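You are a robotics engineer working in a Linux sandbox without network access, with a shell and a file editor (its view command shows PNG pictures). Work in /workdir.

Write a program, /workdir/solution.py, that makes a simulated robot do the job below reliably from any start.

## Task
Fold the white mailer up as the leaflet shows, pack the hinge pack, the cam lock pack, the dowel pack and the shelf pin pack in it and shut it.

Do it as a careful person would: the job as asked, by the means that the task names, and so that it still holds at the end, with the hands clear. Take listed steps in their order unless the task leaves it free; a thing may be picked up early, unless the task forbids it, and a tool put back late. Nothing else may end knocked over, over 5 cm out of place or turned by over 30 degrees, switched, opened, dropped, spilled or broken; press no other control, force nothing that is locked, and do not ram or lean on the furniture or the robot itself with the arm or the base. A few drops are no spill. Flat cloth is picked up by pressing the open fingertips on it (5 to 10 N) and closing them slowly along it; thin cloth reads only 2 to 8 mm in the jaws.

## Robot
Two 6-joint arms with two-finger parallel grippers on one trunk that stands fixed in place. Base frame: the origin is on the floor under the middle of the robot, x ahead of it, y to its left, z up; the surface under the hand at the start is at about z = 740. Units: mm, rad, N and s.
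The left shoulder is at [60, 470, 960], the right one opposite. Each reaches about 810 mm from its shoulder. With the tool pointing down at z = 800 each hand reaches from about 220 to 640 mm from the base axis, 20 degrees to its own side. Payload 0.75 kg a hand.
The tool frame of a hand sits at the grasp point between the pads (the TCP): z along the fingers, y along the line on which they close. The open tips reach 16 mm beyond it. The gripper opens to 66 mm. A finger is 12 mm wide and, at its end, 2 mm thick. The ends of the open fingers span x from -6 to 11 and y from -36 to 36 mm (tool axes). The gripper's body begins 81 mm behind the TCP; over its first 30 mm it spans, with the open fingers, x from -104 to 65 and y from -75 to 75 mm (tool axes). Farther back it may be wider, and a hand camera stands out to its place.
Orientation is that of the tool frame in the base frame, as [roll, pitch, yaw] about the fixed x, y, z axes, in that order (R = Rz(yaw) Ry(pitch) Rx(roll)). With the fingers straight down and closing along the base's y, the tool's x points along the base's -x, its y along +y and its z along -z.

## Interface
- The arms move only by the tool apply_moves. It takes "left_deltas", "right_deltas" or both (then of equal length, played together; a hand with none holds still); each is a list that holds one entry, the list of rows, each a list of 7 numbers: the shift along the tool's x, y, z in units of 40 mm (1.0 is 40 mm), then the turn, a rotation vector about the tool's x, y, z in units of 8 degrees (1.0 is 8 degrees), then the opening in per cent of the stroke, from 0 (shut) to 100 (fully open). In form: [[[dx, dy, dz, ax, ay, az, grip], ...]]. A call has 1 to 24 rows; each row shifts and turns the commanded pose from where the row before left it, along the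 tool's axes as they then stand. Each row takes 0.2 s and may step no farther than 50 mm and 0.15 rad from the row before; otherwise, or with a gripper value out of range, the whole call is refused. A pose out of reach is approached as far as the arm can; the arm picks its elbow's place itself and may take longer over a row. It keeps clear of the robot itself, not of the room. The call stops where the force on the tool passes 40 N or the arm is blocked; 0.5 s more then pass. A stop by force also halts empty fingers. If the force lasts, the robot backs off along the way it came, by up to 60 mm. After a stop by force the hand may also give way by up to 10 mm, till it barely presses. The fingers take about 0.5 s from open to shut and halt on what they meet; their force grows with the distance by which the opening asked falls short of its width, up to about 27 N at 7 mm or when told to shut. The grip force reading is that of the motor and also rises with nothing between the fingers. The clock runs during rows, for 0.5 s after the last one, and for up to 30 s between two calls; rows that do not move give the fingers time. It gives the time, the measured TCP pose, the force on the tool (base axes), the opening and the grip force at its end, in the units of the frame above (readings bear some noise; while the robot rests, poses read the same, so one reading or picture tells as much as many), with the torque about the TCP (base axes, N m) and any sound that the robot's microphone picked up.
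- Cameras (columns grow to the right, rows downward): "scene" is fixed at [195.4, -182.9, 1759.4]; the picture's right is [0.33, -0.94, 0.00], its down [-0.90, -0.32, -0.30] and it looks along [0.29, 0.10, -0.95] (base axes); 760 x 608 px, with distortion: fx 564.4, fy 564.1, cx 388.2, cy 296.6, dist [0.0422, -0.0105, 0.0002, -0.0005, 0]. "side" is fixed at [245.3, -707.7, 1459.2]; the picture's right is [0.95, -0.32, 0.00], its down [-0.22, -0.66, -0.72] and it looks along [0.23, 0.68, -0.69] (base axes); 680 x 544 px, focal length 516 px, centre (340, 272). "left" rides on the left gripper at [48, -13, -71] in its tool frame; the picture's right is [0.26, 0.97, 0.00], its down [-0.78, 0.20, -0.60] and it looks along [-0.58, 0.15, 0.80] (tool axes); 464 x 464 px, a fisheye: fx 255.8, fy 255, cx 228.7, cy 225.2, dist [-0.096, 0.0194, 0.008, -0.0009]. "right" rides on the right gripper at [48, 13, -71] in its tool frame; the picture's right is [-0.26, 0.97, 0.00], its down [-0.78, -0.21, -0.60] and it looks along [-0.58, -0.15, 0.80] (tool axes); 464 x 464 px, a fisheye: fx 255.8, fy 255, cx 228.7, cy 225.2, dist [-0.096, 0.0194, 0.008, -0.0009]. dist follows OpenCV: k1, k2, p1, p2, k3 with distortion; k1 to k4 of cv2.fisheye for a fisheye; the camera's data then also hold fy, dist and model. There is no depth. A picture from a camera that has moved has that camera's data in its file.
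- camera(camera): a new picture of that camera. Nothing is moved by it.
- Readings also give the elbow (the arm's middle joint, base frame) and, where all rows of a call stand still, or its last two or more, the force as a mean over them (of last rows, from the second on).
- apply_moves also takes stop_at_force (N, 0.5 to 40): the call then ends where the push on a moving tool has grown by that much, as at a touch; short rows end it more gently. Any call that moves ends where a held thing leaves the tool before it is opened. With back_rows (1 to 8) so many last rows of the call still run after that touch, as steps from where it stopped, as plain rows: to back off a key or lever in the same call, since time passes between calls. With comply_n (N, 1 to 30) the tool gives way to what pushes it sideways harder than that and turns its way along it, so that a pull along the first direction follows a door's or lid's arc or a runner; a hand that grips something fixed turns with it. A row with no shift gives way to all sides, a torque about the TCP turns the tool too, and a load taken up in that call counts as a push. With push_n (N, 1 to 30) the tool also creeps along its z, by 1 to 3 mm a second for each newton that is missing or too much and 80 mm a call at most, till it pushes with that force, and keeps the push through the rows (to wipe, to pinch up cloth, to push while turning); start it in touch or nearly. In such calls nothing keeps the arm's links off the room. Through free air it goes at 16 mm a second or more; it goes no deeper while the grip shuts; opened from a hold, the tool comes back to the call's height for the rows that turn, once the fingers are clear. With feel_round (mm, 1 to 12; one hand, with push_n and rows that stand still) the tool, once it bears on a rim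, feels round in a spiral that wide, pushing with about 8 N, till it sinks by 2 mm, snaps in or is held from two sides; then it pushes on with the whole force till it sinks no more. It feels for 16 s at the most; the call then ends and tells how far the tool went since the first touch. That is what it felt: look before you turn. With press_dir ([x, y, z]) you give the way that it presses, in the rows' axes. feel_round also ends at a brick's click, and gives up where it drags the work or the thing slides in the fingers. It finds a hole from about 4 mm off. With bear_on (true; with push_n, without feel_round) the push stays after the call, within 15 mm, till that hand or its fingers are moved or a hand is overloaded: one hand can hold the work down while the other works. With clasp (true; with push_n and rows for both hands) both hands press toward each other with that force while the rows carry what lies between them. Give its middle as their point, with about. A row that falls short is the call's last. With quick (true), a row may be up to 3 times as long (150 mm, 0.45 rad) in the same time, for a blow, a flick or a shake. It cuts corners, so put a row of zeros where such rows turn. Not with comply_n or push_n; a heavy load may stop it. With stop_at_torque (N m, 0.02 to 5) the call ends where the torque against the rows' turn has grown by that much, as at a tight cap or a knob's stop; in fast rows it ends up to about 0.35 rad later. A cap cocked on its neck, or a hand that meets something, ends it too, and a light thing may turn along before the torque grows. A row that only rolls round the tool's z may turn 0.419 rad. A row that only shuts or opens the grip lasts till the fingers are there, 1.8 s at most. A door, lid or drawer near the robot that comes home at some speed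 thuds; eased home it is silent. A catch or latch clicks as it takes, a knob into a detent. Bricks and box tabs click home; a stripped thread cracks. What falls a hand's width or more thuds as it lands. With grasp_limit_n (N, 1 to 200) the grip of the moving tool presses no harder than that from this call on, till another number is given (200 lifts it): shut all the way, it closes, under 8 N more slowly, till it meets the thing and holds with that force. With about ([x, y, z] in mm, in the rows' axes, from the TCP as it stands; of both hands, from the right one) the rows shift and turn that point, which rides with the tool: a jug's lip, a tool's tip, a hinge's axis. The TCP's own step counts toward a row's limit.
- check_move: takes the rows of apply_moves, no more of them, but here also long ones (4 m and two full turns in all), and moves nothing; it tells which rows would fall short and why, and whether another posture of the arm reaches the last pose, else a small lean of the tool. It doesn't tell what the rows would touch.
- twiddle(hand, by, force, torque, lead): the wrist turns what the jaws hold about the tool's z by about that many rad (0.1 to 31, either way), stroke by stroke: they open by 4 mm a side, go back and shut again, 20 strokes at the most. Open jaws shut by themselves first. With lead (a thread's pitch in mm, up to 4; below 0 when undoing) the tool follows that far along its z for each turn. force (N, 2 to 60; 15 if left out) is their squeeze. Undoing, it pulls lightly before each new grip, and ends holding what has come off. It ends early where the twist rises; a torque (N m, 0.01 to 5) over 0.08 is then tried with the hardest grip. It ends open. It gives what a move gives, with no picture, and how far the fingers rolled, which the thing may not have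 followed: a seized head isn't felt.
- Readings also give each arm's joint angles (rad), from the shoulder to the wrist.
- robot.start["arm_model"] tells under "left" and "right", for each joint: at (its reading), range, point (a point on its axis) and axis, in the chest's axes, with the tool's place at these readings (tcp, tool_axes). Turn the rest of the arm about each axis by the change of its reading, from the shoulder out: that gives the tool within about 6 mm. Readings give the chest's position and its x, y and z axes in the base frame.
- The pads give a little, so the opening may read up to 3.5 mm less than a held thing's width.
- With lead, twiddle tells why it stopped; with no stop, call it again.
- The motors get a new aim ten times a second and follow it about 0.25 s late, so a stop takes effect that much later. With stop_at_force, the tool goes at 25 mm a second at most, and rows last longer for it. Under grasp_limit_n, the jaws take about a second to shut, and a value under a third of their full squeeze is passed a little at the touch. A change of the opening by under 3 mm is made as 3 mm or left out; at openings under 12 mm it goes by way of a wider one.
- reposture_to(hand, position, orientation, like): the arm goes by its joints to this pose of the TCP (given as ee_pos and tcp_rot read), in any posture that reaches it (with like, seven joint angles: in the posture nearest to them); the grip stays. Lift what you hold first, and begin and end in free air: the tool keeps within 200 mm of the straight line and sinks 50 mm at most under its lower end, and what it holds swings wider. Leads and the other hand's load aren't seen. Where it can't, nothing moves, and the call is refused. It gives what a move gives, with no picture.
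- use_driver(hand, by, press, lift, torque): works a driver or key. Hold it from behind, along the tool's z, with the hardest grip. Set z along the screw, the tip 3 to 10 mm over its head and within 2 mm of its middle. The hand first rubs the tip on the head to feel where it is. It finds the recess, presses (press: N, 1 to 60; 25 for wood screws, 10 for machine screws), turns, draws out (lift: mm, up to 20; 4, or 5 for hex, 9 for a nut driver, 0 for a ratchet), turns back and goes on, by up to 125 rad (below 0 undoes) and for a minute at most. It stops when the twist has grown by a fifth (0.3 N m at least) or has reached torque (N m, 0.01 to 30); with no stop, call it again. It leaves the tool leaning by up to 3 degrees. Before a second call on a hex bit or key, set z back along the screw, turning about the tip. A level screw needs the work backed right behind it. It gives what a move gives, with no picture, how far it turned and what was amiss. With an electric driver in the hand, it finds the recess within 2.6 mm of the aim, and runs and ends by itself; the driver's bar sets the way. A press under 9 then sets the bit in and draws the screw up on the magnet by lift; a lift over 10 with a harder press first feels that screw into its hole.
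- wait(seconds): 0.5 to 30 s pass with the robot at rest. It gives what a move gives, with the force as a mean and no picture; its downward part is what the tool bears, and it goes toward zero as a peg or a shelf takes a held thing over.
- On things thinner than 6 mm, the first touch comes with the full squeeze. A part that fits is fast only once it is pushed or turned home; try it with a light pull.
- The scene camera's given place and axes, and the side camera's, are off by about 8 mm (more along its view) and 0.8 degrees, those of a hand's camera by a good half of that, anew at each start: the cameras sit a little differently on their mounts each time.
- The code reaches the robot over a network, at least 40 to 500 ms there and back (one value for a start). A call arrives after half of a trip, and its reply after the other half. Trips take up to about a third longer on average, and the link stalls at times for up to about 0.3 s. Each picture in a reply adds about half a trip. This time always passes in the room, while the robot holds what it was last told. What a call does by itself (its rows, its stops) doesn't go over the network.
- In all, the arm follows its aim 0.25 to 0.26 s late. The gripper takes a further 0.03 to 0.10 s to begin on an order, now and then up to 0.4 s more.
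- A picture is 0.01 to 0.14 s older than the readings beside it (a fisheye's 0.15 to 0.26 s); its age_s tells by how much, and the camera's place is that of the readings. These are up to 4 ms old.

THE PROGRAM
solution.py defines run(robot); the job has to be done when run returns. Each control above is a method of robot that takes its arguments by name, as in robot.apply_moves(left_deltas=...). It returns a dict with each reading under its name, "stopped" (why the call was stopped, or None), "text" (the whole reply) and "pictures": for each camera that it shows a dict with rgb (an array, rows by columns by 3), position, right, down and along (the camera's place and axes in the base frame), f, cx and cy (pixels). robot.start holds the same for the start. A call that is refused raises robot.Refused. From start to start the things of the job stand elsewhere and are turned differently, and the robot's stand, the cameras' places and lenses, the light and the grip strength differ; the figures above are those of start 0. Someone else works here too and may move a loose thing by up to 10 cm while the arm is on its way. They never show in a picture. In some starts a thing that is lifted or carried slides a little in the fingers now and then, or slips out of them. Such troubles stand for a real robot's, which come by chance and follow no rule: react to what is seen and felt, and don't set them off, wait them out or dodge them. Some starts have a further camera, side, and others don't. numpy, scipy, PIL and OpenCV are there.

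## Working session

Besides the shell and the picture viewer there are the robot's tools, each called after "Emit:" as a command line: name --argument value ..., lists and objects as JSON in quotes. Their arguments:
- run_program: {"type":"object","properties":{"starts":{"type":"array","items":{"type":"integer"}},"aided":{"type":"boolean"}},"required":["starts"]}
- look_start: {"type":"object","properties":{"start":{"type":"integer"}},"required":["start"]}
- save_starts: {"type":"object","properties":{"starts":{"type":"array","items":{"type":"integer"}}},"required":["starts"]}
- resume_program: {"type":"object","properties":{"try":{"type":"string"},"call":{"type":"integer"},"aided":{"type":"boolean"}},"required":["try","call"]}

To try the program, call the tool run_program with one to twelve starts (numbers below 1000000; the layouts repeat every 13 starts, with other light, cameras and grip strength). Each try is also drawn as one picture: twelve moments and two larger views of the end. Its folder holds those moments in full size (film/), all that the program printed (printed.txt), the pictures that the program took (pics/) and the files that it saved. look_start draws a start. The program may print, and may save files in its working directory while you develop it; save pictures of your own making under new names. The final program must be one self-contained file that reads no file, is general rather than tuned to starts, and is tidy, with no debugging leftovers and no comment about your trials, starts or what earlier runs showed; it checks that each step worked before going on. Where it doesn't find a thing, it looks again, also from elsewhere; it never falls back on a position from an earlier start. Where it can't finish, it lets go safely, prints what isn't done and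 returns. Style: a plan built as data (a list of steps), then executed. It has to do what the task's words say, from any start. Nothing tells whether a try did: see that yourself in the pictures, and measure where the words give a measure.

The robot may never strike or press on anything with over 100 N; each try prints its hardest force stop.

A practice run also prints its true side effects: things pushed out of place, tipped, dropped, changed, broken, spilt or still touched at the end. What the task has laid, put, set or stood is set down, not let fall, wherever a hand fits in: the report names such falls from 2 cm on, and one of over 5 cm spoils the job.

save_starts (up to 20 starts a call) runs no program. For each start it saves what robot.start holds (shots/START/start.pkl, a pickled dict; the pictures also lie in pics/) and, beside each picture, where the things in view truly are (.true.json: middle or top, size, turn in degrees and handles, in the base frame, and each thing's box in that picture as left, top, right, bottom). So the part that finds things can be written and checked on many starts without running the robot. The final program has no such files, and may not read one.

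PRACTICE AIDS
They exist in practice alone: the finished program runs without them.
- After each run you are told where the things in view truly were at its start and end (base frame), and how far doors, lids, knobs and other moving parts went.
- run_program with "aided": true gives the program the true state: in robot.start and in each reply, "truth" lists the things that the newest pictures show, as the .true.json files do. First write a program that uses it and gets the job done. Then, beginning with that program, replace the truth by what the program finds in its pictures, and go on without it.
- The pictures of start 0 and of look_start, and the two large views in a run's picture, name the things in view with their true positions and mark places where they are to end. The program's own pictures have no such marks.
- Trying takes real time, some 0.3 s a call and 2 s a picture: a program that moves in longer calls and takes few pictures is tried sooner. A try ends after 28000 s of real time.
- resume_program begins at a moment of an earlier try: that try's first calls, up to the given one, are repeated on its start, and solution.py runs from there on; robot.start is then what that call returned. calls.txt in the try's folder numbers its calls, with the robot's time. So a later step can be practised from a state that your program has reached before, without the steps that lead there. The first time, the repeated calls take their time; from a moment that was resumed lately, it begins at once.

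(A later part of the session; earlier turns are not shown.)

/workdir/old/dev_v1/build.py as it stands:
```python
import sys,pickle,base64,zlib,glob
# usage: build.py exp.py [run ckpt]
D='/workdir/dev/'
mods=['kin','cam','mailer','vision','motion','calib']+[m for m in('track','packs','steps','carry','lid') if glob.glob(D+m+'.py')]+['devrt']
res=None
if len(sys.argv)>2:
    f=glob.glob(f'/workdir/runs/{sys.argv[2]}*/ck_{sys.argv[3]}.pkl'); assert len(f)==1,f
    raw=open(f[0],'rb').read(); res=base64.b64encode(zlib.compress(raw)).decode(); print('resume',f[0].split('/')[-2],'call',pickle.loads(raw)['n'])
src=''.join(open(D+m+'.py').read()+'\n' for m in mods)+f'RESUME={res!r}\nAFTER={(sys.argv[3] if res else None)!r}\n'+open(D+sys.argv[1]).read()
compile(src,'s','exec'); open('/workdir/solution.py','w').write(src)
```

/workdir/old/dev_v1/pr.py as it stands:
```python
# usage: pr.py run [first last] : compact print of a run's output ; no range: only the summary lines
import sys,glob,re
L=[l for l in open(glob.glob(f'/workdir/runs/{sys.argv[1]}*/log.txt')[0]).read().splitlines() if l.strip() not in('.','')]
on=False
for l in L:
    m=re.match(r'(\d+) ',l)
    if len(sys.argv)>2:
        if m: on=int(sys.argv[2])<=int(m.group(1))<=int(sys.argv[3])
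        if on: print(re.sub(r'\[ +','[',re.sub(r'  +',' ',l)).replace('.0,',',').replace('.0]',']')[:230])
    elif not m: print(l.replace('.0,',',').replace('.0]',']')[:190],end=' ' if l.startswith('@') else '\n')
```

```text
truly, at the start (base frame, mm): white mailer middle [353.0, 53.0, 741.0], turned -97.0 degrees; hinge pack middle [400.0, 411.0, 751.0], turned 124.0 degrees; white mailer inside top [357.0, 52.0, 743.0], turned -97.0 degrees; cam lock pack middle [542.0, 285.0, 749.0], turned 39.0 degrees; dowel pack middle [350.0, -240.0, 749.0], turned 116.0 degrees; shelf pin pack middle [462.0, -212.0, 748.0], turned 41.0 degrees; white mailer left wall top middle [371.0, 213.0, 741.0], turned to 0.0 degrees (shut 90.0, open 0.0); white mailer left inner wall middle [375.0, 245.0, 741.0], turned to 0.0 degrees (shut 90.0, open 0.0); white mailer left outer wall middle [367.0, 180.0, 741.0], turned to -0.0 degrees (shut 90.0, open 0.0); white mailer left back ear middle [451.0, 162.0, 741.0], turned to 0.0 degrees (shut 90.0, open 0.0); white mailer left front ear middle [282.0, 182.0, 741.0], turned to -0.0 degrees (shut 90.0, open 0.0); white mailer left lid wing middle [535.0, 141.0, 741.0], turned to 0.0 degrees (shut 90.0, open 0.0); white mailer back wall middle [438.0, 43.0, 741.0], turned to -0.0 degrees (shut 90.0, open 0.0); white mailer front wall middle [267.0, 63.0, 741.0], turned to 0.0 degrees (shut 90.0, open 0.0); white mailer lid middle [522.0, 33.0, 741.0], turned to -0.0 degrees (shut 90.0, open 0.0); white mailer right front ear middle [255.0, -56.0, 741.0], turned to -0.0 degrees (shut 90.0, open 0.0)
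truly, at the end (base frame, mm): white mailer middle [363.0, 5.0, 741.0], turned -89.0 degrees; hinge pack middle [363.0, 32.0, 754.0], turned 1.0 degrees; white mailer inside top [367.0, 5.0, 743.0], turned -89.0 degrees; cam lock pack middle [367.0, -26.0, 752.0], turned 0.0 degrees; white mailer left wall top middle [363.0, 100.0, 801.0], turned to 90.0 degrees (shut 90.0, open 0.0); white mailer right wall top middle [364.0, -90.0, 801.0], turned to 90.2 degrees (shut 90.0, open 0.0); white mailer left outer wall middle [362.0, 104.0, 771.0], turned to 89.5 degrees (shut 90.0, open 0.0); white mailer right outer wall middle [364.0, -94.0, 771.0], turned to 89.5 degrees (shut 90.0, open 0.0); white mailer right front ear middle [332.0, -90.0, 770.0], turned to 89.5 degrees (shut 90.0, open 0.0); white mailer left front ear middle [331.0, 100.0, 770.0], turned to 89.5 degrees (shut 90.0, open 0.0); white mailer left inner wall middle [363.0, 96.0, 772.0], turned to 89.3 degrees (shut 90.0, open 0.0); white mailer right inner wall middle [364.0, -86.0, 771.0], turned to 89.1 degrees (shut 90.0, open 0.0); white mailer right lid wing middle [365.0, -81.0, 777.0], turned to 91.9 degrees (shut 90.0, open 0.0); white mailer left lid wing middle [363.0, 90.0, 777.0], turned to 95.4 degrees (shut 90.0, open 0.0); white mailer lid middle [364.0, 5.0, 798.0], turned to 91.5 degrees (shut 90.0, open 0.0); white mailer front wall middle [307.0, 4.0, 771.0], turned to 89.5 degrees (shut 90.0, open 0.0)
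truly, parts that move: white mailer left wall top turns from 90 (shut) to 0 (open) degrees: 0 at the start, -0.8 to 98.5 on the way, 90 at the end; white mailer left inner wall turns from 90 (shut) to 0 (open) degrees: 0 at the start, 0 to 109.6 on the way, 89.3 at the end; white mailer left outer wall turns from 90 (shut) to 0 (open) degrees: -0 at the start, -0.2 to 90.4 on the way, 89.5 at the end; white mailer left back ear turns from 90 (shut) to 0 (open) degrees: 0 at the start, -7.5 to 134.4 on the way, 89.5 at the end; white mailer left front ear turns from 90 (shut) to 0 (open) degrees: -0 at the start, -41.1 to 137.6 on the way, 89.5 at the end; white mailer left lid wing turns from 90 (shut) to 0 (open) degrees: 0 at the start, 0 to 162.2 on the way, 95.4 at the end; white mailer back wall turns from 90 (shut) to 0 (open) degrees: -0 at the start, -0 to 91.3 on the way, 90.9 at the end; white mailer front wall turns from 90 (shut) to 0 (open) degrees: 0 at the start, 0 to 143.3 on the way, 89.5 at the end
@18 press the lid shut: call 404, 1100 s, attempts 1

start 42: the program ran to its end; ended at 1231 s after 449 calls; force stops 0; side effects: none; picture: runs/073_start42/film.png
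truly, at the start (base frame, mm): white mailer middle [356.0, -56.0, 741.0], turned -76.0 degrees; hinge pack middle [509.0, 297.0, 751.0], turned -142.0 degrees; white mailer inside top [360.0, -55.0, 743.0], turned -76.0 degrees; cam lock pack middle [251.0, 288.0, 749.0], turned -109.0 degrees; dowel pack middle [251.0, -309.0, 749.0], turned 49.0 degrees; shelf pin pack middle [547.0, -317.0, 748.0], turned -9.0 degrees; white mailer left wall top middle [317.0, 101.0, 741.0], turned to 0.0 degrees (shut 90.0, open 0.0); white mailer left inner wall middle [310.0, 132.0, 741.0], turned to 0.0 degrees (shut 90.0, open 0.0); white mailer left outer wall middle [325.0, 69.0, 741.0], turned to -0.0 degrees (shut 90.0, open 0.0); white mailer left back ear middle [409.0, 81.0, 741.0], turned to 0.0 degrees (shut 90.0, open 0.0); white mailer right wall top middle [394.0, -212.0, 741.0], turned to 0.0 degrees (shut 90.0, open 0.0); white mailer right outer wall middle [386.0, -180.0, 741.0], turned to -0.0 degrees (shut 90.0, open 0.0); white mailer left front ear middle [245.0, 41.0, 741.0], turned to -0.0 degrees (shut 90.0, open 0.0); white mailer right inner wall middle [402.0, -243.0, 741.0], turned to 0.0 degrees (shut 90.0, open 0.0); white mailer right front ear middle [302.0, -192.0, 741.0], turned to -0.0 degrees (shut 90.0, open 0.0); white mailer right back ear middle [467.0, -152.0, 741.0], turned to 0.0 degrees (shut 90.0, open 0.0)
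truly, at the end (base frame, mm): white mailer middle [367.0, -1.0, 741.0], turned -90.0 degrees; hinge pack middle [372.0, 27.0, 754.0], turned 179.0 degrees; cam lock pack middle [367.0, -33.0, 752.0], turned -180.0 degrees; dowel pack middle [369.0, 27.0, 774.0], turned 179.0 degrees; shelf pin pack middle [372.0, -34.0, 769.0], turned 0.0 degrees; white mailer right wall top middle [367.0, -97.0, 801.0], turned to 89.2 degrees (shut 90.0, open 0.0); white mailer left wall top middle [367.0, 94.0, 801.0], turned to 89.1 degrees (shut 90.0, open 0.0); white mailer right outer wall middle [367.0, -100.0, 771.0], turned to 89.5 degrees (shut 90.0, open 0.0); white mailer left outer wall middle [367.0, 97.0, 771.0], turned to 89.5 degrees (shut 90.0, open 0.0); white mailer right front ear middle [335.0, -96.0, 770.0], turned to 89.5 degrees (shut 90.0, open 0.0); white mailer right inner wall middle [367.0, -93.0, 772.0], turned to 90.1 degrees (shut 90.0, open 0.0); white mailer left inner wall middle [367.0, 90.0, 772.0], turned to 90.2 degrees (shut 90.0, open 0.0); white mailer right lid wing middle [366.0, -87.0, 778.0], turned to 94.0 degrees (shut 90.0, open 0.0); white mailer left lid wing middle [367.0, 83.0, 778.0], turned to 96.5 degrees (shut 90.0, open 0.0); white mailer right back ear middle [398.0, -97.0, 769.0], turned to 89.5 degrees (shut 90.0, open 0.0); white mailer lid middle [367.0, -1.0, 800.0], turned to 89.7 degrees (shut 90.0, open 0.0)
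truly, parts that move: white mailer left wall top turns from 90 (shut) to 0 (open) degrees: 0 at the start, -0.8 to 97.2 on the way, 89.1 at the end; white mailer left inner wall turns from 90 (shut) to 0 (open) degrees: 0 at the start, 0 to 111.6 on the way, 90.2 at the end; white mailer left outer wall turns from 90 (shut) to 0 (open) degrees: -0 at the start, -0.2 to 90.5 on the way, 89.5 at the end; white mailer left back ear turns from 90 (shut) to 0 (open) degrees: 0 at the start, -7.4 to 135.2 on the way, 89.5 at the end; white mailer right wall top turns from 90 (shut) to 0 (open) degrees: 0 at the start, 0 to 99.2 on the way, 89.2 at the end; white mailer right outer wall turns from 90 (shut) to 0 (open) degrees: -0 at the start, -0.1 to 90.4 on the way, 89.5 at the end; white mailer left front ear turns from 90 (shut) to 0 (open) degrees: -0 at the start, -41.3 to 144.4 on the way, 89.5 at the end; white mailer right inner wall turns from 90 (shut) to 0 (open) degrees: 0 at the start, 0 to 107.3 on the way, 90.1 at the end
@18 press the lid shut: call 449, 1230 s, attempts 1
```

```bash
cd /workdir; python3 dev/pr.py '073_*' -b | cut -c1-200
```

```text
== 073_start33
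 [92] ['stopped in row 18 (left hand): the force on the tool passed its limit at 40 N (the readings are from after the stop); the commanded pose is now the measured one']
Trouble while trying to raise the front wall: under the ear: stopped in row 18 (left hand): the force on the tool passed its limit at 40 N (the readings are from after the stop); the commanded pose is
@3 raise the front wall: call 118, 207 s, attempts 2
@18 press the lid shut: call 418, 1113 s, attempts 1
== 073_start34
@18 press the lid shut: call 400, 1278 s, attempts 1
== 073_start35
@18 press the lid shut: call 389, 1096 s, attempts 1
== 073_start36
@18 press the lid shut: call 401, 1076 s, attempts 1
== 073_start37
@18 press the lid shut: call 409, 1238 s, attempts 1
== 073_start38
 [87] ['stopped in row 13 (right hand): the force on the tool passed its limit at 40 N (the readings are from after the stop); the commanded pose is now the measured one']
Trouble while trying to raise the front wall: lift the front wall: stopped in row 13 (right hand): the force on the tool passed its limit at 40 N (the readings are from after the stop); the commanded 
 see 392 c0.55 M(372 3 -89) off(0 2 0.6) lid=84/82 flap=104/97!
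@18 press the lid shut: call 404, 1121 s, attempts 1
== 073_start39
Trouble while trying to make room: the hinge pack could not be picked up.
@2 make room: call 88, 129 s, attempts 2 h:(580 357 15 s0.67)T[580 357 751] c:(479 330 -59 s1.02)T[479 331 749] d:(378 -418 -13 s0.61)T[ 378 -420 749] s:(560 -358 -22 s1.11)T[ 560 -360 748]
@14 fold the left wing: call 402, 1080 s, attempts 4
@18 press the lid shut: call 473, 1270 s, attempts 1
== 073_start40
@18 press the lid shut: call 400, 1248 s, attempts 1
== 073_start41
 see 392 c0.57 M(365 5 -89) off(2 0 0.8) lid=86/84 flap=81/95!
@18 press the lid shut: call 404, 1100 s, attempts 1
== 073_start42
Trouble while trying to pack the cam lock pack: carry: stopped in row 13 (left hand): the held thing left the tool; the commanded pose is now the measured one.
@11 pack the cam lock pack: call 336, 914 s, attempts 2 h:IN(-28 5 90 l3 s0.85)T[369 26 754] c:IN(31 1 91 l3 s0.50)T[363 -34 752] d:(280 -418 19 s0.79)T[ 279 -419 749] s:(547 -316 -9 s1.02)T[ 547 -317
@18 press the lid shut: call 449, 1230 s, attempts 1
```

```bash
cd /workdir; ls; ls dev; wc -l dev/*.py; ls runs | tail -30
```

```text
dev
old
pics
runs
shots
solution.py
start0
tmp
base.py
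build.py
calib.py
cam.py
carry.py
devrt.py
dry.py
e1.py
head.py
job.py
kin.py
lid.py
mailer.py
motion.py
packs.py
plan.py
pr.py
show.py
steps.py
track.py
view.py
vision.py
whole.py
    21 dev/base.py
    12 dev/build.py
   112 dev/calib.py
    60 dev/cam.py
   190 dev/carry.py
   111 dev/devrt.py
   103 dev/dry.py
    13 dev/e1.py
    24 dev/head.py
   146 dev/job.py
   127 dev/kin.py
    97 dev/lid.py
    92 dev/mailer.py
   182 dev/motion.py
    62 dev/packs.py
   113 dev/plan.py
    19 dev/pr.py
    11 dev/show.py
   319 dev/steps.py
   187 dev/track.py
    11 dev/view.py
   115 dev/vision.py
     1 dev/whole.py
  2128 total
067_start1
067_start11
067_start12
067_start2
067_start3
067_start5
067_start7
067_start9
068_start12
069_start0
069_start10
069_start14
069_start16
069_start2
069_start4
069_start6
069_start8
070_start16
071_start16
072_start16
073_start33
073_start34
073_start35
073_start36
073_start37
073_start38
073_start39
073_start40
073_start41
073_start42
```

```bash
cd /workdir; cat dev/build.py; cat dev/plan.py
```

```text
import sys,pickle,base64,zlib,glob
# usage: build.py final | build.py exp.py [run step]
D='/workdir/dev/'
mods='head kin cam mailer vision track packs motion calib job steps carry lid plan'.split()
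src=''.join(open(D+m+'.py').read().strip('\n')+'\n\n\n' for m in mods).rstrip('\n')+'\n'
if sys.argv[1]!='final':
    res=None
    if len(sys.argv)>2:
        f=glob.glob(f'/workdir/runs/{sys.argv[2]}*/ck_{sys.argv[3]}.pkl'); assert len(f)==1,f
        raw=open(f[0],'rb').read(); res=base64.b64encode(raw).decode(); print('resume',f[0].split('/')[-2],'call',pickle.loads(zlib.decompress(raw))['n'])
    src+=open(D+'devrt.py').read()+f'RESUME={res!r}\n'+open(D+sys.argv[1]).read()
compile(src,'s','exec'); open('/workdir/solution.py','w').write(src); print(len(src.splitlines()),'lines')

# ---------------------------------------------------------------- checking
def mailer_found(job):
    return job.mailer is not None


def packs_found(job):
    return all(job.packs.get(name) for name in PACKS)


def room_made(job):
    search_packs(job, *PACKS)
    job.observe()
    return all(lies_aside(job, name) for name in PACKS)


def folded(job, folds):
    """folds: for each crease that has been worked on, the angle to hope for and the least that will do."""
    job.observe({name: usual for name, (usual, _) in folds.items()})
    return all(least is None or job.fold(name) >= least for name, (_, least) in folds.items())


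def latched(job, hand):
    """The narrow top of a rolled wall hardly shows, so the folds on both sides of it are judged together."""
    wall = [hand + part for part in (' outer', ' top', ' inner', ' front ear', ' back ear')]
    square = dict.fromkeys(wall + ['front', 'back'], 90.0)
    job.observe(square)
    if job.fold(wall[0]) < 84 or job.fold(wall[1]) + job.fold(wall[2]) < 164:
        return False
    job.mailer = job.mailer.folded(square)
    job.locked.update(square)
    return True


def stowed(job, name, place):
    """In the tray's shade a faint match will do, if it is where the pack was set down."""
    spot, best = spot_in_tray(job, place), None
    for view in views_of_tray(job, spot):
        pack = find_pack(view, name, {CARD, spot.level})
        pack = pack and in_tray(job, name, pack)
        if pack and pack.score > CLEARLY_SEEN:
            best = pack
            break
        if pack and np.hypot(pack.x - spot.x, pack.y - spot.y) < 12 and (best is None or pack.score > best.score):
            best = pack
    if best is None:
        search_packs(job, name)
        return False
    job.stowed[name] = best
    return True


# ---------------------------------------------------------------- the plan
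# A step: what it does, where the mailer has to lie for it, the action and the check, each with its arguments.
Step = namedtuple('Step', 'what place action check')
ATTEMPTS = 4
PLAN = [
    Step('find the mailer', None, (calibrate,), (mailer_found,)),
    Step('find the packs', None, (search_packs, *PACKS), (packs_found,)),
    Step('make room', None, (make_room,), (room_made,)),
    Step('raise the front wall', ASKEW, (raise_front, 'left'), (folded, {'front': (48, 30), 'left front ear': (18, None)})),
    Step('set the front wall upright', ASKEW, (set_front, 'left'), (folded, {'front': (84, 76), 'left front ear': (-18, None)})),
    Step('raise the back wall', ASKEW, (raise_back, 'right'), (folded, {'back': (82, 72), 'lid': (9, None)})),
    *[Step('turn the %s ears in' % hand, SQUARE, (turn_ears, hand), (folded, {
        hand + ' front ear': (80, 62), hand + ' back ear': (80, 62), 'front': (80, None), 'back': (78, None)})) for hand in HANDS],
    *[Step('roll the %s side wall' % hand, SQUARE, (roll_side, hand), (latched, hand)) for hand in HANDS],
    *[Step('pack the ' + name, SQUARE, (stow_pack, name, place), (stowed, name, place)) for name, place in (
        ('hinge pack', -28.0), ('cam lock pack', 30.0), ('dowel pack', 'hinge pack'), ('shelf pin pack', 'cam lock pack'))],
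    Step('fold the left wing', SQUARE, (bend_wing, 'left'), (folded, {'left wing': (95, 88)})),
    Step('fold the tuck flap', SQUARE, (bend_flap, 'right'), (folded, {'flap': (52, 42)})),
    Step('fold the right wing', SQUARE, (bend_wing, 'right'), (folded, {'right wing': (95, 88)})),
    Step('tuck the lid in', None, (tuck_lid, 'right'), (folded, {'lid': (80, 68), 'flap': (98, None)})),
    Step('press the lid shut', None, (press_lid, 'right'), (folded, {'lid': (90, 88), 'flap': (90, None)})),
]


def has_worked(job, step):
    check, *wanted = step.check
    try:
        return check(job, *wanted)
    except Mishap:
        job.retreat()
        return check(job, *wanted)


def carry_out(job, step):
    """Tries a step till its check holds."""
    action, *arguments = step.action
    for job.attempt in range(ATTEMPTS):
        try:
            if step.place:
                bring_mailer(job, step.place)
            action(job, *arguments)
        except Mishap as mishap:
            print('Trouble while trying to %s: %s.' % (step.what, mishap))
            job.retreat()
        if has_worked(job, step):
            return
    raise Unfinished('it did not work in %d attempts' % ATTEMPTS)


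def run(robot):
    job = Job(robot)
    for number, step in enumerate(PLAN):
        try:
            carry_out(job, step)
        except (Mishap, Unfinished) as trouble:
            with suppress(Mishap):
                job.retreat()
            print('Could not %s: %s.' % (step.what, trouble))
            print('Not done: %s.' % '; '.join(step.what for step in PLAN[number:]))
            return
    print('The mailer is folded, packed and shut.')
```

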